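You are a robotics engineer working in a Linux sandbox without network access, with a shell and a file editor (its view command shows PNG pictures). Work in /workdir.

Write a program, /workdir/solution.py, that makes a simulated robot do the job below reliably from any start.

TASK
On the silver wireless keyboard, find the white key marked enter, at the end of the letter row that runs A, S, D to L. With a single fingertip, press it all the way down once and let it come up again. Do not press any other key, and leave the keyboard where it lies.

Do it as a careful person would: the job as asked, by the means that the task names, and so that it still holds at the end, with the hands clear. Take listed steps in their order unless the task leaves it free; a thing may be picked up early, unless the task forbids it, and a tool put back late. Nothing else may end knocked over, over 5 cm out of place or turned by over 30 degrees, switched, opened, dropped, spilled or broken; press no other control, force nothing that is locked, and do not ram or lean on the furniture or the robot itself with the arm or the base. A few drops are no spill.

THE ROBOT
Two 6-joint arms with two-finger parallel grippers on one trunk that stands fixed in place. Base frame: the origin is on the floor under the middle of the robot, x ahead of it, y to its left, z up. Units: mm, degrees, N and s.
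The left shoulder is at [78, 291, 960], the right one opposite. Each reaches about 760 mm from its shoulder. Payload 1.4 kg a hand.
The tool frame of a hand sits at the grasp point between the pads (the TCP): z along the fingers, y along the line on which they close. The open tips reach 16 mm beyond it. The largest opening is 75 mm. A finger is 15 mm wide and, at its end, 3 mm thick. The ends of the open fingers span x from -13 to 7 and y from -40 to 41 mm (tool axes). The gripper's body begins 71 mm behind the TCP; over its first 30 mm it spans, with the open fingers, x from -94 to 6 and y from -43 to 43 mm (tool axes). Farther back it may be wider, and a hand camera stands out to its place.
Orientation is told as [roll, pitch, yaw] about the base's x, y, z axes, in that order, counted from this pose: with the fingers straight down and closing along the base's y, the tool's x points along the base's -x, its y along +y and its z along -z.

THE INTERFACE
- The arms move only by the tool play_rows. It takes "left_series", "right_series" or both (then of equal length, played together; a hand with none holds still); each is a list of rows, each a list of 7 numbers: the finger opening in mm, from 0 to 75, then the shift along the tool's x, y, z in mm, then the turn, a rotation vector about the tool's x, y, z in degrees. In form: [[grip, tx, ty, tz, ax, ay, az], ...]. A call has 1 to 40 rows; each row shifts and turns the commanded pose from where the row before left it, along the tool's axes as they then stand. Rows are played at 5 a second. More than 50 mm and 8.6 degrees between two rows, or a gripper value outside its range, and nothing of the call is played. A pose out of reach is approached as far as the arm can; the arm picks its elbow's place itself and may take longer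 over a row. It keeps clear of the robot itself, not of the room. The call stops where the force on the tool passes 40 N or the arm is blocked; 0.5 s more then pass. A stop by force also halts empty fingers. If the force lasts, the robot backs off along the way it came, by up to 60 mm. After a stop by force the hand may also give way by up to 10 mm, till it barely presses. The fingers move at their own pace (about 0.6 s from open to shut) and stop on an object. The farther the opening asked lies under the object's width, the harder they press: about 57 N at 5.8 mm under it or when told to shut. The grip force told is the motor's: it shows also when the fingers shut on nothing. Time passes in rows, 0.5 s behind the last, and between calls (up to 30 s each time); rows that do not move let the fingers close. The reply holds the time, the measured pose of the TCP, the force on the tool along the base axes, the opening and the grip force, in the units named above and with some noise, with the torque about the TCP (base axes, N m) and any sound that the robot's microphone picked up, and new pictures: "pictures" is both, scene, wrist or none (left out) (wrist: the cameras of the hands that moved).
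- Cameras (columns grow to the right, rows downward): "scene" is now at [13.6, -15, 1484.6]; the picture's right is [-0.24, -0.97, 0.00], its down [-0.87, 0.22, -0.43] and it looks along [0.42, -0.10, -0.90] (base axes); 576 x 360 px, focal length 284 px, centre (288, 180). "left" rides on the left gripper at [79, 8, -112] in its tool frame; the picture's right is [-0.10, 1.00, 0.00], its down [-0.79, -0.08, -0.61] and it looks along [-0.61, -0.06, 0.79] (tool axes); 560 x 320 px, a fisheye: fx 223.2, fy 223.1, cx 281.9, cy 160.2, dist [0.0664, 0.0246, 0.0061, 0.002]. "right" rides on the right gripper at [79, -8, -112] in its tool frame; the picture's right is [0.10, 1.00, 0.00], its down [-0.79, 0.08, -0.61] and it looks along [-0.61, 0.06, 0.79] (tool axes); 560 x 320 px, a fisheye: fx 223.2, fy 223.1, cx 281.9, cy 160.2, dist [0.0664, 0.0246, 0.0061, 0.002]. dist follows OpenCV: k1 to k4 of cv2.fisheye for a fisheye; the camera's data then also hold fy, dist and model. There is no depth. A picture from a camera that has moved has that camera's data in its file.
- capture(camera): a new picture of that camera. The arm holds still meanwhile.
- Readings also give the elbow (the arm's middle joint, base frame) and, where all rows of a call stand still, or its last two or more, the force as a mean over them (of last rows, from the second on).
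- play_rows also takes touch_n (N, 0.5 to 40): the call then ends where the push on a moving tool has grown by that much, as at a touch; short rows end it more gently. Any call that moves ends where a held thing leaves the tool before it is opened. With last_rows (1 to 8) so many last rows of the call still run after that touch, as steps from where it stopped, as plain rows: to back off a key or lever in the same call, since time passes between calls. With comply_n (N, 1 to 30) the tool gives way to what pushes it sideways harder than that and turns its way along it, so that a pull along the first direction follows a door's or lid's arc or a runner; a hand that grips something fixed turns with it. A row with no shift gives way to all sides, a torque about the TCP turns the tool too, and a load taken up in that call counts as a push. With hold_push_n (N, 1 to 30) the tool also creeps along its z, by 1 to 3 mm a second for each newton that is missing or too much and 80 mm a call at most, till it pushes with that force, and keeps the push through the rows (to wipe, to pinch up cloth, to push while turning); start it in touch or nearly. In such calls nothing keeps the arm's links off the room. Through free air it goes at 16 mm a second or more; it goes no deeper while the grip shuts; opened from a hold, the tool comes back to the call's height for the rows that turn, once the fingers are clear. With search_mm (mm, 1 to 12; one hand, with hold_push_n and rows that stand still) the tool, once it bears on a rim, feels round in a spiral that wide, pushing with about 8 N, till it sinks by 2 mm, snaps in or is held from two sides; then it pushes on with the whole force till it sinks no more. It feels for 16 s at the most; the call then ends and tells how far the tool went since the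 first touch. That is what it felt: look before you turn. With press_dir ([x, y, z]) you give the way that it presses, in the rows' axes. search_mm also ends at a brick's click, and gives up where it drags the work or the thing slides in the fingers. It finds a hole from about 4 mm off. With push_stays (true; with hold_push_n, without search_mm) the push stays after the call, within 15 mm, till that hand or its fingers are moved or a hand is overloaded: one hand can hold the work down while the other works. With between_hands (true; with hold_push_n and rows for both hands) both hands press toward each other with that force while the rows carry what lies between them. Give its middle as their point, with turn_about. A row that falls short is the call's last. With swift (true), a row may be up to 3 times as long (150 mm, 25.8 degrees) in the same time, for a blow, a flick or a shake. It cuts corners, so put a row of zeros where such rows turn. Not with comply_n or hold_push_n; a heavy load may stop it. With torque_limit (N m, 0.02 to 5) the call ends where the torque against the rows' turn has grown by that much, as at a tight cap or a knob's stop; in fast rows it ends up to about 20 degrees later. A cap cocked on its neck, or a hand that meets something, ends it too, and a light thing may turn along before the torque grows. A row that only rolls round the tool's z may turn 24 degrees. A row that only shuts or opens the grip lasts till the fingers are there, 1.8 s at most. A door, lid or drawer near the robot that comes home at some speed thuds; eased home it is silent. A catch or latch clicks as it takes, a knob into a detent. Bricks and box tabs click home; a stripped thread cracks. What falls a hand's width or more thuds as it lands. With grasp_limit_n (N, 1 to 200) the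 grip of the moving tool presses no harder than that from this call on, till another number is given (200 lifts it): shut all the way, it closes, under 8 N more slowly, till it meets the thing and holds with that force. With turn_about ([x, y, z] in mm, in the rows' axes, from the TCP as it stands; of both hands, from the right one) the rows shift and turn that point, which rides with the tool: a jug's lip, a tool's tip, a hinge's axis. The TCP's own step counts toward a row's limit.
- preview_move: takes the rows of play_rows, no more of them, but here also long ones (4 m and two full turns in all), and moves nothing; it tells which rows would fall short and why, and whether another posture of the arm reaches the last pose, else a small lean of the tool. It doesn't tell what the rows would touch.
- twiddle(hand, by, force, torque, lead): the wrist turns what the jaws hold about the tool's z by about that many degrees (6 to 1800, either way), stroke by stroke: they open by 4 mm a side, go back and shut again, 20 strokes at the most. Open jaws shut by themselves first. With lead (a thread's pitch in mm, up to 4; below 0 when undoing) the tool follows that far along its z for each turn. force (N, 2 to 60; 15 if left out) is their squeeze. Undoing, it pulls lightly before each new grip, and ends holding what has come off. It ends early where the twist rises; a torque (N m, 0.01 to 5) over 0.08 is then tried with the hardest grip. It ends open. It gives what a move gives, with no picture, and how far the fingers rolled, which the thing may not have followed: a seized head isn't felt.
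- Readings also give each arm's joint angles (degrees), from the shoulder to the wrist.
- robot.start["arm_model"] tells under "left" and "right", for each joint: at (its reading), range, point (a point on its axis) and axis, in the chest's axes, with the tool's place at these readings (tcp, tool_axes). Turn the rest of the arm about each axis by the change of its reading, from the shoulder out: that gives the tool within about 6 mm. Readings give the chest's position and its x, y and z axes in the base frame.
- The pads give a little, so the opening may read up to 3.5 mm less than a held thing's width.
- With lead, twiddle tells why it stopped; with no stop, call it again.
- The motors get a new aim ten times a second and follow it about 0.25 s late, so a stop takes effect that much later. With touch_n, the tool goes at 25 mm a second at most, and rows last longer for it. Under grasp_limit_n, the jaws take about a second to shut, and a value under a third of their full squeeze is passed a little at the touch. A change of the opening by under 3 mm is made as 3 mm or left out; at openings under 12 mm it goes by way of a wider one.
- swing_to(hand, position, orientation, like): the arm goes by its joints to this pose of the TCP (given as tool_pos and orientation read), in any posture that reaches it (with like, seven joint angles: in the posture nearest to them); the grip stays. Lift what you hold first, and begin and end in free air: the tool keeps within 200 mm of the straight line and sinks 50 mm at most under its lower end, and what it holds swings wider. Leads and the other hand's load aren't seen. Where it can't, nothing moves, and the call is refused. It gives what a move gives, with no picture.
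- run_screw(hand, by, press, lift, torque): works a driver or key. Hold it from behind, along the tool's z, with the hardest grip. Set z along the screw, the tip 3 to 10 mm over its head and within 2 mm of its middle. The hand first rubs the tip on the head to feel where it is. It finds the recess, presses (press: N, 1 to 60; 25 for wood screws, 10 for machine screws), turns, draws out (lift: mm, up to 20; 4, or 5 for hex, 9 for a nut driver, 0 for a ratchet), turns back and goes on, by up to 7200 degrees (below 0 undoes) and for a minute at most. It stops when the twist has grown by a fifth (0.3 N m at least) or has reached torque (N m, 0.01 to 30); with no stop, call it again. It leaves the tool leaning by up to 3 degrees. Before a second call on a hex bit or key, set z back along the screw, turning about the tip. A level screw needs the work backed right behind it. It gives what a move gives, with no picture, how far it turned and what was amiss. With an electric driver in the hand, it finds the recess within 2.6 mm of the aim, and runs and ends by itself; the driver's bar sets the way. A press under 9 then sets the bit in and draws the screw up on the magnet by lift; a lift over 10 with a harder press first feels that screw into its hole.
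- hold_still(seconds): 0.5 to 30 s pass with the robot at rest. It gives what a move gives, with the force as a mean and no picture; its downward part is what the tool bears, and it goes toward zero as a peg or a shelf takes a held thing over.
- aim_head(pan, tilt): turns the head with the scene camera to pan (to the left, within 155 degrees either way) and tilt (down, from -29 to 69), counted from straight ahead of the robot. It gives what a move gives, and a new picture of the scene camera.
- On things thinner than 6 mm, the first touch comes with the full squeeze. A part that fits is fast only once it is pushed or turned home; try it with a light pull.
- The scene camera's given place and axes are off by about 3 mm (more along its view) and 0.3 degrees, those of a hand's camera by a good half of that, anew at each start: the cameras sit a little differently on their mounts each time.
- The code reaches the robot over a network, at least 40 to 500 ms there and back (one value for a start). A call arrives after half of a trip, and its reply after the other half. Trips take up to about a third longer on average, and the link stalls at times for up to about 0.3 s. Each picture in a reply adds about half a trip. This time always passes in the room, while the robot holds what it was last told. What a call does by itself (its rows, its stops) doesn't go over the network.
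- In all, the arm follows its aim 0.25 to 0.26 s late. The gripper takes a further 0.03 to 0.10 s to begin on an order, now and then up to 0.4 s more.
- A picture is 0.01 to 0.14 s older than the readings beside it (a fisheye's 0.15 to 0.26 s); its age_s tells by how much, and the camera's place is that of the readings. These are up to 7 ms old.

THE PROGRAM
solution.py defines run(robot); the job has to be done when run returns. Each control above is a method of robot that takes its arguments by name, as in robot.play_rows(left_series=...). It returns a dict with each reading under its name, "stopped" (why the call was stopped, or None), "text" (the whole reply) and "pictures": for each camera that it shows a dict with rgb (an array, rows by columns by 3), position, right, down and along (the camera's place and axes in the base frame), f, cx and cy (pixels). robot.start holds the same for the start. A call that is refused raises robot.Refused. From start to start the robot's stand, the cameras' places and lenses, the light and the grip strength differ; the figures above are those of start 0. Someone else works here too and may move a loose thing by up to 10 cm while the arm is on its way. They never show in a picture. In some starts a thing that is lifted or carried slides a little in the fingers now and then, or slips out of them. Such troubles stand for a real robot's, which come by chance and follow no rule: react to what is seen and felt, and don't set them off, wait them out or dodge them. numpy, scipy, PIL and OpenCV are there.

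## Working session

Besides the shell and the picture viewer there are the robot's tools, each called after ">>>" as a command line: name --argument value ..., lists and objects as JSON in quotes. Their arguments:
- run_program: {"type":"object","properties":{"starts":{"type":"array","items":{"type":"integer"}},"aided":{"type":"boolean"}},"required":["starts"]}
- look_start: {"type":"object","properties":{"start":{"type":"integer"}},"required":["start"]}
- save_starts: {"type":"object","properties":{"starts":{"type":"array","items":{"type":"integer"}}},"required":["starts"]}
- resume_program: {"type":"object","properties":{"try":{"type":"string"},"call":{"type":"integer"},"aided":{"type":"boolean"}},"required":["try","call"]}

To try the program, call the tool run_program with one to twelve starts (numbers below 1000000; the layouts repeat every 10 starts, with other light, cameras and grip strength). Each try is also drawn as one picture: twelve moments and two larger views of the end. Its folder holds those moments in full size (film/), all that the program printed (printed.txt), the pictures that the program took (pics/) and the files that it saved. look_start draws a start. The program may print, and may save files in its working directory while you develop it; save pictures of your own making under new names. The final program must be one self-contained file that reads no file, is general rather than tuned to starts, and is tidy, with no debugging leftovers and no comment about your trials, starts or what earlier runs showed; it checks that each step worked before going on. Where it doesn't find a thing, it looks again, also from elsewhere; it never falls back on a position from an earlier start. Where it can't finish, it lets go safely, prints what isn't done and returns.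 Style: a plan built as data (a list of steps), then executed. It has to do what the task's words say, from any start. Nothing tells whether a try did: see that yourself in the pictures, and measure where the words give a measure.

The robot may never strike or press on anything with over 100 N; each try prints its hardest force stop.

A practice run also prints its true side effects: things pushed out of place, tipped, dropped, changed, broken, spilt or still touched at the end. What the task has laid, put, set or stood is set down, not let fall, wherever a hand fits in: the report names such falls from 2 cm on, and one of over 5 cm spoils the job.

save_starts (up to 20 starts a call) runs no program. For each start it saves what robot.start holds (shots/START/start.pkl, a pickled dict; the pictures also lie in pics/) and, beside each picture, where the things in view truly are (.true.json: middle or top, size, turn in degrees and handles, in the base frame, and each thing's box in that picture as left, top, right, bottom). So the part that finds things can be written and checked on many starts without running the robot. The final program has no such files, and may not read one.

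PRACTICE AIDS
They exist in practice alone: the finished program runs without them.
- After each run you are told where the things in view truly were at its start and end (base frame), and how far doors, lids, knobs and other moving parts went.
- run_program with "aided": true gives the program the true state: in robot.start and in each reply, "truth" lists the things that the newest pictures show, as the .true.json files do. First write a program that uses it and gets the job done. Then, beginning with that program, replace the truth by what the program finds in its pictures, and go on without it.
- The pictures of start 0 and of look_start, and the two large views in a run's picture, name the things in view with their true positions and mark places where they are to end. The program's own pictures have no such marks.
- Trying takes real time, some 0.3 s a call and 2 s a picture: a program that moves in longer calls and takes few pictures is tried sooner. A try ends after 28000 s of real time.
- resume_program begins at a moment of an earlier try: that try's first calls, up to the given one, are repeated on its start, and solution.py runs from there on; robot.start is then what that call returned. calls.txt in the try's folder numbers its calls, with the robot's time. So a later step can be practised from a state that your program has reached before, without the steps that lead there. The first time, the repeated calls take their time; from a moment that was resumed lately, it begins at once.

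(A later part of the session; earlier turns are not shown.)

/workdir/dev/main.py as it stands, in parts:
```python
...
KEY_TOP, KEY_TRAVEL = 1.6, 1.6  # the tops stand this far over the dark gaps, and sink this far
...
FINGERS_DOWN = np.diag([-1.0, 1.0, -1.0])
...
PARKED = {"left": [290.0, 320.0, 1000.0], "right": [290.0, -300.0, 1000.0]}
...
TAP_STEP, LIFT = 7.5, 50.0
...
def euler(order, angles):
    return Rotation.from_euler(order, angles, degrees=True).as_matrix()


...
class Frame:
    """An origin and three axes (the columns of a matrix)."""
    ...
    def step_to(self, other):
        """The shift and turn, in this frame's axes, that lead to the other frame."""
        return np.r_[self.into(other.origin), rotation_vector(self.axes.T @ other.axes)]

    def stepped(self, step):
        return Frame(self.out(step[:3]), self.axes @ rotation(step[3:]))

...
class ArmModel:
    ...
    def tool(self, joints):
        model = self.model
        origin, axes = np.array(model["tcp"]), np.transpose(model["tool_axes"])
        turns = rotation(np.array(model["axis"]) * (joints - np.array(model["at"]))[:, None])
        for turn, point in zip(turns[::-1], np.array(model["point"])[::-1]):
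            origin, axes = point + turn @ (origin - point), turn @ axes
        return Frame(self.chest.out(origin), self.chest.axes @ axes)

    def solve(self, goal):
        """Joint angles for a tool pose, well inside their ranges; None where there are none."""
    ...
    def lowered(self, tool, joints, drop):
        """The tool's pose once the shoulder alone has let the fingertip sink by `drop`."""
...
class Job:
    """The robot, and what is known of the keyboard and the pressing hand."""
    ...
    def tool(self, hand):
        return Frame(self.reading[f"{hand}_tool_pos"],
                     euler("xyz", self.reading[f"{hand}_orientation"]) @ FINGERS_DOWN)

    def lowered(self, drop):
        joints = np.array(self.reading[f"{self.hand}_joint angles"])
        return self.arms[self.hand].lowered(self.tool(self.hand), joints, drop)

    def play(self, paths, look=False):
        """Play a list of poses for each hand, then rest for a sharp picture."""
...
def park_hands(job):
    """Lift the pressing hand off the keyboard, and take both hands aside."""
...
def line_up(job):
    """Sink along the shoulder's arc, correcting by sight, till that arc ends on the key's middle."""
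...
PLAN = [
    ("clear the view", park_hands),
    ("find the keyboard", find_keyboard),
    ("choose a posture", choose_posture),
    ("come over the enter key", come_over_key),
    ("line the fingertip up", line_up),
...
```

>>> run_program --starts '[100,101,102,103]'

```text
start 100: the program ran to its end; ended at 25 s after 10 calls; force stops 0; side effects: none; picture: runs/006_start100/film.png
truly, at the start (base frame, mm): enter key middle [577.0, -15.0, 749.0], slid to -0.0 (shut 0.0, open 2.0); alt key middle [539.0, 193.0, 746.0], slid to -0.0 (shut 0.0, open 2.0); space key middle [539.0, 100.0, 746.0], slid to -0.0 (shut 0.0, open 2.0); control key middle [539.0, 222.0, 746.0], slid to -0.0 (shut 0.0, open 2.0); letter x key middle [558.0, 163.0, 748.0], slid to -0.0 (shut 0.0, open 2.0); letter c key middle [558.0, 144.0, 748.0], slid to -0.0 (shut 0.0, open 2.0); letter z key middle [558.0, 183.0, 748.0], slid to -0.0 (shut 0.0, open 2.0); forward arrow key middle [539.0, -27.0, 746.0], slid to -0.0 (shut 0.0, open 2.0); letter v key middle [558.0, 124.0, 748.0], slid to -0.0 (shut 0.0, open 2.0); letter b key middle [558.0, 105.0, 748.0], slid to -0.0 (shut 0.0, open 2.0); shift key middle [558.0, 214.0, 748.0], slid to -0.0 (shut 0.0, open 2.0); letter n key middle [558.0, 85.0, 748.0], slid to -0.0 (shut 0.0, open 2.0); letter d key middle [577.0, 154.0, 749.0], slid to -0.0 (shut 0.0, open 2.0); letter s key middle [577.0, 173.0, 749.0], slid to -0.0 (shut 0.0, open 2.0); letter f key middle [577.0, 134.0, 749.0], slid to -0.0 (shut 0.0, open 2.0); letter a key middle [577.0, 193.0, 749.0], slid to -0.0 (shut 0.0, open 2.0)
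truly, at the end (base frame, mm): enter key middle [577.0, -15.0, 749.0], slid to -0.0 (shut 0.0, open 2.0); control key middle [539.0, 222.0, 746.0], slid to -0.0 (shut 0.0, open 2.0); alt key middle [539.0, 193.0, 746.0], slid to -0.0 (shut 0.0, open 2.0); shift key middle [558.0, 214.0, 748.0], slid to -0.0 (shut 0.0, open 2.0); letter z key middle [558.0, 183.0, 748.0], slid to -0.0 (shut 0.0, open 2.0); caps key middle [577.0, 219.0, 749.0], slid to -0.0 (shut 0.0, open 2.0); letter x key middle [558.0, 163.0, 748.0], slid to -0.0 (shut 0.0, open 2.0); letter a key middle [577.0, 193.0, 749.0], slid to -0.0 (shut 0.0, open 2.0); tab key middle [595.0, 222.0, 750.0], slid to -0.0 (shut 0.0, open 2.0); letter c key middle [558.0, 144.0, 748.0], slid to -0.0 (shut 0.0, open 2.0); letter s key middle [577.0, 173.0, 749.0], slid to -0.0 (shut 0.0, open 2.0); letter q key middle [595.0, 197.0, 750.0], slid to -0.0 (shut 0.0, open 2.0); letter d key middle [577.0, 154.0, 749.0], slid to -0.0 (shut 0.0, open 2.0); letter v key middle [558.0, 124.0, 748.0], slid to -0.0 (shut 0.0, open 2.0); number one key middle [614.0, 227.0, 752.0], slid to -0.0 (shut 0.0, open 2.0); space key middle [539.0, 100.0, 746.0], slid to -0.0 (shut 0.0, open 2.0)
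truly, parts that move: enter key slides from 0 (shut) to 2 (open) mm: -0 at the start, -0 to -0 on the way, -0 at the end; alt key slides from 0 (shut) to 2 (open) mm: -0 at the start, -0 to -0 on the way, -0 at the end; space key slides from 0 (shut) to 2 (open) mm: -0 at the start, -0 to -0 on the way, -0 at the end; control key slides from 0 (shut) to 2 (open) mm: -0 at the start, -0 to -0 on the way, -0 at the end; letter x key slides from 0 (shut) to 2 (open) mm: -0 at the start, -0 to -0 on the way, -0 at the end; letter c key slides from 0 (shut) to 2 (open) mm: -0 at the start, -0 to -0 on the way, -0 at the end; letter z key slides from 0 (shut) to 2 (open) mm: -0 at the start, -0 to -0 on the way, -0 at the end; forward arrow key slides from 0 (shut) to 2 (open) mm: -0 at the start, -0 to -0 on the way, -0 at the end
  search 340 46.1 [560. -14. 770.] 0.0
  search 50 61.3 [576.8 -10.4 747.1] 0.0
enter key seen at [577. -10. 747.]
pressing with the right hand, leaning 35 degrees
  t 10.6 tip [-0.2 24.7 81.7] board [578.8  -1.2 762.7] fit (57, 57) m 25.2 fs [ 0.4 -0.4] 0.7 q [26.5, 49.5, 0.0, 68.5, 23.1, 99.7, 103.6] None
  t 12.9 tip [-4.8 18.1 44.6] board [576.7  -2.2 762.9] fit (61, 61) m 28.4 fs [0.4 0. ] 1.1 q [27.3, 51.9, 0.0, 73.0, 16.4, 100.1, 104.2] None
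  t 14.6 tip [-2.6 12.  26.8] board [575.4  -2.8 762.8] fit (60, 60) m 26.0 fs [0.4 0. ] 1.6 q [27.3, 53.4, 0.0, 73.6, 16.0, 100.0, 104.6] None
  t 16.2 tip [-0.   6.4 14.6] board [573.8  -3.6 761.6] fit (59, 59) m 27.3 fs [0.4 0. ] 2.2 q [27.3, 54.3, 0.0, 74.5, 15.6, 100.1, 104.6] None
  HEARD click
  t 18.8 tip [-3.5 14.4 43.3] board [576.8  -2.1 765.2] fit (60, 60) m 28.2 fs [0.4 0. ] 2.5 q [27.4, 51.0, 0.0, 74.4, 15.9, 100.3, 104.6] click
done: enter was pressed once and let up

start 101: the program ran to its end; ended at 26 s after 10 calls; force stops 0; side effects: none; picture: runs/006_start101/film.png
truly, at the start (base frame, mm): enter key middle [527.0, -65.0, 749.0], slid to -0.0 (shut 0.0, open 2.0); space key middle [489.0, 50.0, 746.0], slid to -0.0 (shut 0.0, open 2.0); alt key middle [489.0, 143.0, 746.0], slid to -0.0 (shut 0.0, open 2.0); letter v key middle [508.0, 74.0, 748.0], slid to -0.0 (shut 0.0, open 2.0); letter b key middle [508.0, 55.0, 748.0], slid to -0.0 (shut 0.0, open 2.0); letter c key middle [508.0, 94.0, 748.0], slid to -0.0 (shut 0.0, open 2.0); letter n key middle [508.0, 35.0, 748.0], slid to -0.0 (shut 0.0, open 2.0); letter x key middle [508.0, 113.0, 748.0], slid to -0.0 (shut 0.0, open 2.0); letter m key middle [508.0, 16.0, 748.0], slid to -0.0 (shut 0.0, open 2.0); letter z key middle [508.0, 133.0, 748.0], slid to -0.0 (shut 0.0, open 2.0); control key middle [489.0, 172.0, 746.0], slid to -0.0 (shut 0.0, open 2.0); comma key middle [508.0, -4.0, 748.0], slid to -0.0 (shut 0.0, open 2.0); letter g key middle [527.0, 65.0, 749.0], slid to -0.0 (shut 0.0, open 2.0); letter f key middle [527.0, 84.0, 749.0], slid to -0.0 (shut 0.0, open 2.0); letter h key middle [527.0, 45.0, 749.0], slid to -0.0 (shut 0.0, open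 2.0); letter d key middle [527.0, 104.0, 749.0], slid to -0.0 (shut 0.0, open 2.0)
truly, at the end (base frame, mm): enter key middle [527.0, -65.0, 749.0], slid to -0.0 (shut 0.0, open 2.0); control key middle [489.0, 172.0, 746.0], slid to -0.0 (shut 0.0, open 2.0); shift key middle [508.0, 164.0, 748.0], slid to -0.0 (shut 0.0, open 2.0); alt key middle [489.0, 143.0, 746.0], slid to -0.0 (shut 0.0, open 2.0); caps key middle [527.0, 169.0, 749.0], slid to -0.0 (shut 0.0, open 2.0); letter z key middle [508.0, 133.0, 748.0], slid to -0.0 (shut 0.0, open 2.0); tab key middle [545.0, 172.0, 750.0], slid to -0.0 (shut 0.0, open 2.0); letter a key middle [527.0, 143.0, 749.0], slid to -0.0 (shut 0.0, open 2.0); letter x key middle [508.0, 113.0, 748.0], slid to -0.0 (shut 0.0, open 2.0); letter q key middle [545.0, 147.0, 750.0], slid to -0.0 (shut 0.0, open 2.0); letter s key middle [527.0, 123.0, 749.0], slid to -0.0 (shut 0.0, open 2.0); up arrow key middle [508.0, -70.0, 748.0], slid to -0.0 (shut 0.0, open 2.0); letter c key middle [508.0, 94.0, 748.0], slid to -0.0 (shut 0.0, open 2.0); number two key middle [564.0, 157.0, 752.0], slid to -0.0 (shut 0.0, open 2.0); letter w key middle [545.0, 128.0, 750.0], slid to -0.0 (shut 0.0, open 2.0); letter d key middle [527.0, 104.0, 749.0], slid to -0.0 (shut 0.0, open 2.0)
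truly, parts that move: enter key slides from 0 (shut) to 2 (open) mm: -0 at the start, -0 to -0 on the way, -0 at the end; space key slides from 0 (shut) to 2 (open) mm: -0 at the start, -0 to -0 on the way, -0 at the end; alt key slides from 0 (shut) to 2 (open) mm: -0 at the start, -0 to -0 on the way, -0 at the end; letter v key slides from 0 (shut) to 2 (open) mm: -0 at the start, -0 to -0 on the way, -0 at the end; letter b key slides from 0 (shut) to 2 (open) mm: -0 at the start, -0 to -0 on the way, -0 at the end; letter c key slides from 0 (shut) to 2 (open) mm: -0 at the start, -0 to -0 on the way, -0 at the end; letter n key slides from 0 (shut) to 2 (open) mm: -0 at the start, -0 to -0 on the way, -0 at the end; letter x key slides from 0 (shut) to 2 (open) mm: -0 at the start, -0 to -0 on the way, -0 at the end
  search 340 59.2 [530. -68. 750.] 0.0
  search 50 67.8 [526.1 -69.5 755.7] 0.0
enter key seen at [526. -69. 756.]
pressing with the right hand, leaning 35 degrees
  t 11.4 tip [  3.9  21.5 100. ] board [529.4 -51.2 756. ] fit (52, 52) m 25.0 fs [ 0.6 -4. ] 0.8 q [22.5, 33.1, 0.0, 95.2, 11.7, 97.2, 100.3] None
  t 13.9 tip [-4.5 20.8 42.9] board [528.7 -55.4 755.4] fit (60, 60) m 28.9 fs [ 0.6 -4. ] 1.1 q [23.5, 40.1, 0.0, 97.9, 2.0, 97.8, 101.1] None
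  t 15.9 tip [-2.7 10.6 25.4] board [528.8 -57.1 755.3] fit (61, 61) m 29.5 fs [ 0.6 -4. ] 1.4 q [23.8, 41.5, 0.0, 99.3, 1.0, 98.1, 101.1] None
  t 17.6 tip [-1.   6.3 13.7] board [528.7 -58.6 755. ] fit (61, 61) m 29.7 fs [ 0.6 -3.8] 1.8 q [23.8, 42.8, 0.0, 99.3, 1.0, 98.2, 101.5] None
  HEARD click
  t 20.3 tip [-6.5 19.5 46.5] board [529.  -55.  756.7] fit (61, 61) m 27.8 fs [ 0.6 -3.8] 2.1 q [23.9, 39.2, 0.0, 98.8, 1.4, 98.3, 101.6] click
done: enter was pressed once and let up

start 102: the program ran to its end; ended at 24 s after 10 calls; force stops 0; side effects: none; picture: runs/006_start102/film.png
truly, at the start (base frame, mm): enter key middle [527.0, -15.0, 749.0], slid to -0.0 (shut 0.0, open 2.0); space key middle [489.0, 100.0, 746.0], slid to -0.0 (shut 0.0, open 2.0); alt key middle [489.0, 193.0, 746.0], slid to -0.0 (shut 0.0, open 2.0); letter v key middle [508.0, 124.0, 748.0], slid to -0.0 (shut 0.0, open 2.0); letter c key middle [508.0, 144.0, 748.0], slid to -0.0 (shut 0.0, open 2.0); letter b key middle [508.0, 105.0, 748.0], slid to -0.0 (shut 0.0, open 2.0); letter x key middle [508.0, 163.0, 748.0], slid to -0.0 (shut 0.0, open 2.0); letter n key middle [508.0, 85.0, 748.0], slid to -0.0 (shut 0.0, open 2.0); control key middle [489.0, 222.0, 746.0], slid to -0.0 (shut 0.0, open 2.0); letter z key middle [508.0, 183.0, 748.0], slid to -0.0 (shut 0.0, open 2.0); letter m key middle [508.0, 66.0, 748.0], slid to -0.0 (shut 0.0, open 2.0); comma key middle [508.0, 46.0, 748.0], slid to -0.0 (shut 0.0, open 2.0); letter f key middle [527.0, 134.0, 749.0], slid to -0.0 (shut 0.0, open 2.0); letter g key middle [527.0, 115.0, 749.0], slid to -0.0 (shut 0.0, open 2.0); shift key middle [508.0, 214.0, 748.0], slid to -0.0 (shut 0.0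, open 2.0); letter d key middle [527.0, 154.0, 749.0], slid to -0.0 (shut 0.0, open 2.0)
truly, at the end (base frame, mm): enter key middle [527.0, -15.0, 749.0], slid to -0.0 (shut 0.0, open 2.0); control key middle [490.0, 222.0, 746.0], slid to -0.0 (shut 0.0, open 2.0); alt key middle [490.0, 193.0, 746.0], slid to -0.0 (shut 0.0, open 2.0); shift key middle [508.0, 214.0, 748.0], slid to -0.0 (shut 0.0, open 2.0); caps key middle [527.0, 219.0, 749.0], slid to -0.0 (shut 0.0, open 2.0); letter z key middle [508.0, 183.0, 748.0], slid to -0.0 (shut 0.0, open 2.0); letter a key middle [527.0, 193.0, 749.0], slid to -0.0 (shut 0.0, open 2.0); letter x key middle [508.0, 163.0, 748.0], slid to -0.0 (shut 0.0, open 2.0); tab key middle [545.0, 222.0, 750.0], slid to -0.0 (shut 0.0, open 2.0); letter s key middle [527.0, 173.0, 749.0], slid to -0.0 (shut 0.0, open 2.0); letter c key middle [508.0, 144.0, 748.0], slid to -0.0 (shut 0.0, open 2.0); letter q key middle [545.0, 197.0, 750.0], slid to -0.0 (shut 0.0, open 2.0); number one key middle [564.0, 227.0, 752.0], slid to -0.0 (shut 0.0, open 2.0); letter d key middle [527.0, 154.0, 749.0], slid to -0.0 (shut 0.0, open 2.0); letter w key middle [545.0, 178.0, 750.0], slid to -0.0 (shut 0.0, open 2.0); letter v key middle [508.0, 124.0, 748.0], slid to -0.0 (shut 0.0, open 2.0)
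truly, parts that move: enter key slides from 0 (shut) to 2 (open) mm: -0 at the start, -0 to -0 on the way, -0 at the end; space key slides from 0 (shut) to 2 (open) mm: -0 at the start, -0 to -0 on the way, -0 at the end; alt key slides from 0 (shut) to 2 (open) mm: -0 at the start, -0 to -0 on the way, -0 at the end; letter v key slides from 0 (shut) to 2 (open) mm: -0 at the start, -0 to -0 on the way, -0 at the end; letter c key slides from 0 (shut) to 2 (open) mm: -0 at the start, -0 to -0 on the way, -0 at the end; letter b key slides from 0 (shut) to 2 (open) mm: -0 at the start, -0 to -0 on the way, -0 at the end; letter x key slides from 0 (shut) to 2 (open) mm: -0 at the start, -0 to -0 on the way, -0 at the end; letter n key slides from 0 (shut) to 2 (open) mm: -0 at the start, -0 to -0 on the way, -0 at the end
  search 340 58.1 [524.  -8. 750.] 0.0
  search 50 65.8 [522.   -8.  749.9] 0.0
enter key seen at [522.  -8. 750.]
pressing with the right hand, leaning 35 degrees
  t 10.3 tip [-11.2  19.7  96.6] board [528.1  -7.6 753.6] fit (66, 66) m 30.6 fs [-1.2  1.6] 0.7 q [29.8, 38.7, 0.0, 86.6, 15.7, 101.2, 106.4] None
  t 12.7 tip [-8.  17.4 43.1] board [528.2  -9.6 753.8] fit (64, 64) m 30.7 fs [-1.   1.8] 1.1 q [29.3, 43.7, 0.0, 91.1, 6.3, 101.2, 106.4] None
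  t 14.4 tip [-3.3 12.1 25.6] board [527.  -10.3 752.7] fit (59, 59) m 28.2 fs [-1.  2.] 1.5 q [29.1, 45.3, 0.0, 92.1, 5.3, 101.2, 106.4] None
  t 15.8 tip [ 0.1  6.1 12.5] board [527.3  -9.4 753.6] fit (59, 59) m 26.1 fs [-1.   2.2] 2.1 q [29.1, 46.5, 0.0, 92.4, 5.1, 101.1, 106.4] None
  HEARD click, click
could not tap the key: 2 clicks were heard instead of one
not confirmed: a key clicked, so none is pressed again

start 103: the program ran to its end; ended at 47 s after 20 calls; force stops 0; side effects: none; picture: runs/006_start103/film.png
truly, at the start (base frame, mm): enter key middle [627.0, -15.0, 749.0], slid to -0.0 (shut 0.0, open 2.0); space key middle [589.0, 100.0, 746.0], slid to -0.0 (shut 0.0, open 2.0); back arrow key middle [589.0, 12.0, 746.0], slid to -0.0 (shut 0.0, open 2.0); alt key middle [589.0, 193.0, 746.0], slid to -0.0 (shut 0.0, open 2.0); letter v key middle [608.0, 124.0, 748.0], slid to -0.0 (shut 0.0, open 2.0); up arrow key middle [608.0, -20.0, 748.0], slid to -0.0 (shut 0.0, open 2.0); control key middle [589.0, 222.0, 746.0], slid to -0.0 (shut 0.0, open 2.0); shift key middle [608.0, 214.0, 748.0], slid to -0.0 (shut 0.0, open 2.0); close bracket key middle [645.0, -22.0, 750.0], slid to -0.0 (shut 0.0, open 2.0)
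truly, at the end (base frame, mm): enter key middle [627.0, -15.0, 749.0], slid to -0.0 (shut 0.0, open 2.0); control key middle [590.0, 222.0, 746.0], slid to -0.0 (shut 0.0, open 2.0); alt key middle [589.0, 193.0, 746.0], slid to -0.0 (shut 0.0, open 2.0); shift key middle [608.0, 214.0, 748.0], slid to -0.0 (shut 0.0, open 2.0); caps key middle [627.0, 219.0, 749.0], slid to -0.0 (shut 0.0, open 2.0); tab key middle [645.0, 222.0, 750.0], slid to -0.0 (shut 0.0, open 2.0); space key middle [589.0, 100.0, 746.0], slid to -0.0 (shut 0.0, open 2.0)
truly, parts that move: enter key slides from 0 (shut) to 2 (open) mm: -0 at the start, -0 to -0 on the way, -0 at the end; space key slides from 0 (shut) to 2 (open) mm: -0 at the start, -0 to -0 on the way, -0 at the end; back arrow key slides from 0 (shut) to 2 (open) mm: -0 at the start, -0 to -0 on the way, -0 at the end; alt key slides from 0 (shut) to 2 (open) mm: -0 at the start, -0 to -0 on the way, -0 at the end; letter v key slides from 0 (shut) to 2 (open) mm: -0 at the start, -0 to -0 on the way, -0 at the end; up arrow key slides from 0 (shut) to 2 (open) mm: -0 at the start, -0 to -0 on the way, -0 at the end; control key slides from 0 (shut) to 2 (open) mm: -0 at the start, -0 to -0 on the way, -0 at the end; shift key slides from 0 (shut) to 2 (open) mm: -0 at the start, -0 to -0 on the way, -0 at the end
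  search 340 51.8 [614.  -4. 770.] 0.0
  search 50 70.4 [618.6  -4.  764.3] 0.0
enter key seen at [619.  -4. 764.]
pressing with the right hand, leaning 40 degrees
  t 11.0 tip [-3.1  6.8 91.9] board [630.7   5.9 770.3] fit (59, 59) m 25.0 fs [-0.6 -3.2] 0.8 q [25.4, 54.3, 0.0, 58.3, 24.4, 100.0, 102.2] None
  t 13.4 tip [-6.1  9.5 39.5] board [629.6  -2.2 769.1] fit (61, 61) m 29.3 fs [-0.6 -3.2] 1.2 q [25.3, 60.3, 0.0, 58.5, 19.0, 100.0, 102.2] None
  t 15.1 tip [-6.4 10.1 25.3] board [629.7  -4.7 768.6] fit (61, 61) m 28.8 fs [-0.6 -3. ] 1.6 q [25.1, 62.8, 0.0, 56.4, 19.4, 99.9, 102.1] None
  t 16.5 tip [-0.8  8.2 17.4] board [630.1  -5.8 769.1] fit (61, 61) m 24.5 fs [-0.6 -3. ] 2.1 q [24.7, 63.1, 0.0, 57.5, 18.7, 99.8, 101.8] None
  t 17.7 tip [1.4 3.  7.7] board [629.   -6.9 769.8] fit (61, 61) m 26.6 fs [-0.6 -3. ] 2.6 q [24.7, 63.1, 0.0, 59.2, 17.8, 99.7, 101.5] None
could not tap the key: the key did not click
  search 340 51.6 [614.  -4. 770.] 0.0
  search 50 70.3 [618.6  -4.  764.3] 0.0
enter key seen at [619.  -4. 764.]
pressing with the right hand, leaning 40 degrees
  t 33.4 tip [-3.3  6.1 91.8] board [630.8   5.5 770.1] fit (59, 59) m 24.9 fs [-0.6 -3.2] 0.8 q [25.4, 54.6, 0.0, 57.4, 25.4, 99.9, 101.9] None
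  t 35.5 tip [-6.6  9.9 38.9] board [629.8  -2.7 768.8] fit (61, 61) m 29.4 fs [-0.6 -3.2] 1.2 q [25.2, 61.0, 0.0, 57.0, 20.3, 99.9, 101.9] None
  t 37.1 tip [-4.9 10.7 24.4] board [630.   -4.9 769. ] fit (61, 61) m 27.7 fs [-0.4 -3.2] 1.6 q [25.0, 63.1, 0.0, 55.9, 19.7, 99.8, 101.6] None
  t 38.5 tip [-1.4  6.4 14.5] board [630.1  -6.1 769.2] fit (61, 61) m 26.7 fs [-0.4 -3. ] 1.9 q [24.8, 63.3, 0.0, 57.3, 18.9, 99.8, 101.5] None
  HEARD click, click
could not tap the key: 2 clicks were heard instead of one
not confirmed: a key clicked, so none is pressed again
```

```bash
cd /workdir; for d in runs/*_start10[0-3]; do echo $d; cat $d/printed.txt; done
```

```text
runs/006_start100
  search 340 46.1 [560. -14. 770.] 0.0
  search 50 61.3 [576.8 -10.4 747.1] 0.0
enter key seen at [577. -10. 747.]
pressing with the right hand, leaning 35 degrees
  t 10.6 tip [-0.2 24.7 81.7] board [578.8  -1.2 762.7] fit (57, 57) m 25.2 fs [ 0.4 -0.4] 0.7 q [26.5, 49.5, 0.0, 68.5, 23.1, 99.7, 103.6] None
  t 12.9 tip [-4.8 18.1 44.6] board [576.7  -2.2 762.9] fit (61, 61) m 28.4 fs [0.4 0. ] 1.1 q [27.3, 51.9, 0.0, 73.0, 16.4, 100.1, 104.2] None
  t 14.6 tip [-2.6 12.  26.8] board [575.4  -2.8 762.8] fit (60, 60) m 26.0 fs [0.4 0. ] 1.6 q [27.3, 53.4, 0.0, 73.6, 16.0, 100.0, 104.6] None
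  t 16.2 tip [-0.   6.4 14.6] board [573.8  -3.6 761.6] fit (59, 59) m 27.3 fs [0.4 0. ] 2.2 q [27.3, 54.3, 0.0, 74.5, 15.6, 100.1, 104.6] None
  HEARD click
  t 18.8 tip [-3.5 14.4 43.3] board [576.8  -2.1 765.2] fit (60, 60) m 28.2 fs [0.4 0. ] 2.5 q [27.4, 51.0, 0.0, 74.4, 15.9, 100.3, 104.6] click
done: enter was pressed once and let up
runs/006_start101
  search 340 59.2 [530. -68. 750.] 0.0
  search 50 67.8 [526.1 -69.5 755.7] 0.0
enter key seen at [526. -69. 756.]
pressing with the right hand, leaning 35 degrees
  t 11.4 tip [  3.9  21.5 100. ] board [529.4 -51.2 756. ] fit (52, 52) m 25.0 fs [ 0.6 -4. ] 0.8 q [22.5, 33.1, 0.0, 95.2, 11.7, 97.2, 100.3] None
  t 13.9 tip [-4.5 20.8 42.9] board [528.7 -55.4 755.4] fit (60, 60) m 28.9 fs [ 0.6 -4. ] 1.1 q [23.5, 40.1, 0.0, 97.9, 2.0, 97.8, 101.1] None
  t 15.9 tip [-2.7 10.6 25.4] board [528.8 -57.1 755.3] fit (61, 61) m 29.5 fs [ 0.6 -4. ] 1.4 q [23.8, 41.5, 0.0, 99.3, 1.0, 98.1, 101.1] None
  t 17.6 tip [-1.   6.3 13.7] board [528.7 -58.6 755. ] fit (61, 61) m 29.7 fs [ 0.6 -3.8] 1.8 q [23.8, 42.8, 0.0, 99.3, 1.0, 98.2, 101.5] None
  HEARD click
  t 20.3 tip [-6.5 19.5 46.5] board [529.  -55.  756.7] fit (61, 61) m 27.8 fs [ 0.6 -3.8] 2.1 q [23.9, 39.2, 0.0, 98.8, 1.4, 98.3, 101.6] click
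done: enter was pressed once and let up
runs/006_start102
  search 340 58.1 [524.  -8. 750.] 0.0
  search 50 65.8 [522.   -8.  749.9] 0.0
enter key seen at [522.  -8. 750.]
pressing with the right hand, leaning 35 degrees
  t 10.3 tip [-11.2  19.7  96.6] board [528.1  -7.6 753.6] fit (66, 66) m 30.6 fs [-1.2  1.6] 0.7 q [29.8, 38.7, 0.0, 86.6, 15.7, 101.2, 106.4] None
  t 12.7 tip [-8.  17.4 43.1] board [528.2  -9.6 753.8] fit (64, 64) m 30.7 fs [-1.   1.8] 1.1 q [29.3, 43.7, 0.0, 91.1, 6.3, 101.2, 106.4] None
  t 14.4 tip [-3.3 12.1 25.6] board [527.  -10.3 752.7] fit (59, 59) m 28.2 fs [-1.  2.] 1.5 q [29.1, 45.3, 0.0, 92.1, 5.3, 101.2, 106.4] None
  t 15.8 tip [ 0.1  6.1 12.5] board [527.3  -9.4 753.6] fit (59, 59) m 26.1 fs [-1.   2.2] 2.1 q [29.1, 46.5, 0.0, 92.4, 5.1, 101.1, 106.4] None
  HEARD click, click
could not tap the key: 2 clicks were heard instead of one
not confirmed: a key clicked, so none is pressed again
runs/006_start103
  search 340 51.8 [614.  -4. 770.] 0.0
  search 50 70.4 [618.6  -4.  764.3] 0.0
enter key seen at [619.  -4. 764.]
pressing with the right hand, leaning 40 degrees
  t 11.0 tip [-3.1  6.8 91.9] board [630.7   5.9 770.3] fit (59, 59) m 25.0 fs [-0.6 -3.2] 0.8 q [25.4, 54.3, 0.0, 58.3, 24.4, 100.0, 102.2] None
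  t 13.4 tip [-6.1  9.5 39.5] board [629.6  -2.2 769.1] fit (61, 61) m 29.3 fs [-0.6 -3.2] 1.2 q [25.3, 60.3, 0.0, 58.5, 19.0, 100.0, 102.2] None
  t 15.1 tip [-6.4 10.1 25.3] board [629.7  -4.7 768.6] fit (61, 61) m 28.8 fs [-0.6 -3. ] 1.6 q [25.1, 62.8, 0.0, 56.4, 19.4, 99.9, 102.1] None
  t 16.5 tip [-0.8  8.2 17.4] board [630.1  -5.8 769.1] fit (61, 61) m 24.5 fs [-0.6 -3. ] 2.1 q [24.7, 63.1, 0.0, 57.5, 18.7, 99.8, 101.8] None
  t 17.7 tip [1.4 3.  7.7] board [629.   -6.9 769.8] fit (61, 61) m 26.6 fs [-0.6 -3. ] 2.6 q [24.7, 63.1, 0.0, 59.2, 17.8, 99.7, 101.5] None
could not tap the key: the key did not click
  search 340 51.6 [614.  -4. 770.] 0.0
  search 50 70.3 [618.6  -4.  764.3] 0.0
enter key seen at [619.  -4. 764.]
pressing with the right hand, leaning 40 degrees
  t 33.4 tip [-3.3  6.1 91.8] board [630.8   5.5 770.1] fit (59, 59) m 24.9 fs [-0.6 -3.2] 0.8 q [25.4, 54.6, 0.0, 57.4, 25.4, 99.9, 101.9] None
  t 35.5 tip [-6.6  9.9 38.9] board [629.8  -2.7 768.8] fit (61, 61) m 29.4 fs [-0.6 -3.2] 1.2 q [25.2, 61.0, 0.0, 57.0, 20.3, 99.9, 101.9] None
  t 37.1 tip [-4.9 10.7 24.4] board [630.   -4.9 769. ] fit (61, 61) m 27.7 fs [-0.4 -3.2] 1.6 q [25.0, 63.1, 0.0, 55.9, 19.7, 99.8, 101.6] None
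  t 38.5 tip [-1.4  6.4 14.5] board [630.1  -6.1 769.2] fit (61, 61) m 26.7 fs [-0.4 -3. ] 1.9 q [24.8, 63.3, 0.0, 57.3, 18.9, 99.8, 101.5] None
  HEARD click, click
could not tap the key: 2 clicks were heard instead of one
not confirmed: a key clicked, so none is pressed again
```

```bash
cd /workdir; cat > dev/exp_base.py <<'EOF'

import pickle
np.set_printoptions(precision=2,suppress=True,linewidth=220)
OUT=open('exp.txt','w')
def log(*a): print(*a,file=OUT,flush=True)
class Spy:
    def __init__(s,robot):
        s.r=robot; s.start=robot.start; s.Refused=robot.Refused; s.aim_head=robot.aim_head
        s.cmd={h:Frame(robot.start[f"{h}_tool_pos"],euler("xyz", robot.start[f"{h}_orientation"]) @ FINGERS_DOWN) for h in PARKED}
    def play_rows(s,**k):
        for h in PARKED:
            for row in k.get(h+'_series',[]): s.cmd[h]=s.cmd[h].stepped(np.array(row[1:]))
        return s.r.play_rows(**k)
def jac(job):
    arm=job.arms[job.hand]; q=np.array(job.reading[job.hand+'_joint angles']); here=arm.tool(q)
    return np.array([here.step_to(arm.tool(q+0.1*e))/0.1 for e in np.eye(7)[arm.moving]]).T
def lag(job):
    return np.linalg.solve(jac(job),job.tool(job.hand).step_to(job.robot.cmd[job.hand]))
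_watch=Job.watch
def watch(job,*a,**k):
    _watch(job,*a,**k); r=job.reading
    keys=[(t['name'][:5],t['now']) for t in r.get('truth',[]) if abs(t['now'])>0.01]
    log('   tip',job.tip.round(1),'lag',lag(job),'q',r[job.hand+'_joint angles'],r.get('heard') or '',keys or '')
Job.watch=watch
def prepare(robot):
    job=Job(Spy(robot))
    for name,step in PLAN[:5]: step(job)
    return job
def again(job):
    job.clicks=0; job.watch(); line_up(job)
EOF
cat > dev/e4.py <<'EOF'
def run(robot):
    job=prepare(robot)
    depth=job.tip[2]+KEY_TRAVEL+15
    down=list(np.linspace(0,depth,9)); up=np.linspace(depth,-LIFT,4)[1:]
    job.play({job.hand:[job.lowered(d) for d in (*down,*[depth]*25,*up)]},look=True)
    job.watch()
    print(job.reading.get('heard'))
    park_hands(job)
EOF
cat dev/main.py dev/exp_base.py dev/e4.py > solution.py
```

```text
(no output)
```

>>> run_program --starts '[103]' --aided true

```text
start 103: the program crashed; ended at 17 s after 7 calls; force stops 0; side effects: none; picture: runs/007_start103/film.png
truly, at the start (base frame, mm): enter key middle [627.0, -15.0, 749.0], slid to -0.0 (shut 0.0, open 2.0); space key middle [589.0, 100.0, 746.0], slid to -0.0 (shut 0.0, open 2.0); back arrow key middle [589.0, 12.0, 746.0], slid to -0.0 (shut 0.0, open 2.0); alt key middle [589.0, 193.0, 746.0], slid to -0.0 (shut 0.0, open 2.0); letter v key middle [608.0, 124.0, 748.0], slid to -0.0 (shut 0.0, open 2.0); up arrow key middle [608.0, -20.0, 748.0], slid to -0.0 (shut 0.0, open 2.0); control key middle [589.0, 222.0, 746.0], slid to -0.0 (shut 0.0, open 2.0); shift key middle [608.0, 214.0, 748.0], slid to -0.0 (shut 0.0, open 2.0); close bracket key middle [645.0, -22.0, 750.0], slid to -0.0 (shut 0.0, open 2.0)
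truly, at the end (base frame, mm): enter key middle [627.0, -15.0, 749.0], slid to -0.0 (shut 0.0, open 2.0); backspace key middle [664.0, -17.0, 752.0], slid to -0.0 (shut 0.0, open 2.0); open bracket key middle [645.0, 2.0, 750.0], slid to -0.0 (shut 0.0, open 2.0); close bracket key middle [645.0, -22.0, 750.0], slid to -0.0 (shut 0.0, open 2.0); print key middle [679.0, -7.0, 753.0], slid to -0.0 (shut 0.0, open 2.0); equals key middle [664.0, 12.0, 752.0], slid to -0.0 (shut 0.0, open 2.0); delete key middle [679.0, -27.0, 753.0], slid to -0.0 (shut 0.0, open 2.0); function eleven key middle [679.0, 12.0, 753.0], slid to -0.0 (shut 0.0, open 2.0); letter p key middle [645.0, 22.0, 750.0], slid to -0.0 (shut 0.0, open 2.0); dash key middle [664.0, 32.0, 752.0], slid to -0.0 (shut 0.0, open 2.0); semicolon key middle [627.0, 17.0, 749.0], slid to -0.0 (shut 0.0, open 2.0); function ten key middle [679.0, 32.0, 753.0], slid to -0.0 (shut 0.0, open 2.0); letter o key middle [645.0, 41.0, 750.0], slid to -0.0 (shut 0.0, open 2.0); up arrow key middle [608.0, -20.0, 748.0], slid to -0.0 (shut 0.0, open 2.0); slash key middle [608.0, 7.0, 748.0], slid to -0.0 (shut 0.0, open 2.0); letter l key middle [627.0, 36.0, 749.0], slid to -0.0 (shut 0.0, open 2.0)
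truly, parts that move: enter key slides from 0 (shut) to 2 (open) mm: -0 at the start, -0 to -0 on the way, -0 at the end; space key slides from 0 (shut) to 2 (open) mm: -0 at the start, -0 to -0 on the way, -0 at the end; back arrow key slides from 0 (shut) to 2 (open) mm: -0 at the start, -0 to -0 on the way, -0 at the end; alt key slides from 0 (shut) to 2 (open) mm: -0 at the start, -0 to -0 on the way, -0 at the end; letter v key slides from 0 (shut) to 2 (open) mm: -0 at the start, -0 to -0 on the way, -0 at the end; up arrow key slides from 0 (shut) to 2 (open) mm: -0 at the start, -0 to -0 on the way, -0 at the end; control key slides from 0 (shut) to 2 (open) mm: -0 at the start, -0 to -0 on the way, -0 at the end; shift key slides from 0 (shut) to 2 (open) mm: -0 at the start, -0 to -0 on the way, -0 at the end
enter key seen at [619.  -4. 764.]
pressing with the right hand, leaning 40 degrees
Traceback (most recent call last):
  File "solution.py", line 541, in run
    job=prepare(robot)
  File "solution.py", line 536, in prepare
    for name,step in PLAN[:5]: step(job)
                               ~~~~^^^^^
  File "solution.py", line 449, in line_up
    job.watch()
    ~~~~~~~~~^^
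  File "solution.py", line 530, in watch
    _watch(job,*a,**k); r=job.reading
    ~~~~~~^^^^^^^^^^^^
  File "solution.py", line 365, in watch
    raise StepFailed("the hand's camera does not show the keys round enter")
<run_path>.StepFailed: the hand's camera does not show the keys round enter
```

```bash
cd /workdir; cat runs/007*/exp.txt; ls runs/007*/film; cat runs/007*/calls.txt
```

```text
   tip [-3.5  6.3 92.3] lag [ 0.24  1.1  -0.74  0.33  0.49 -0.  ] q [25.4, 54.2, 0.0, 58.8, 24.0, 99.6, 102.2]  
   tip [-6.7  9.5 38.6] lag [-0.12  1.2  -1.6   0.2   0.14 -0.28] q [25.2, 60.5, 0.0, 58.4, 18.9, 99.6, 102.1]  
   tip [-4.5  9.7 24. ] lag [-0.39  1.2  -1.54  0.94 -0.18 -0.19] q [25.0, 62.6, 0.0, 57.3, 18.7, 99.7, 101.7]  
00_0s.png
01_0s.png
02_4s.png
03_4s.png
04_4s.png
05_10s.png
06_10s.png
07_15s.png
08_15s.png
09_15s.png
10_17s.png
11_17s.png
1 2.6 s play_rows
2 3.8 s aim_head
3 9.6 s play_rows
4 11.0 s play_rows
5 13.3 s play_rows
6 15.1 s play_rows
7 16.5 s play_rows
```

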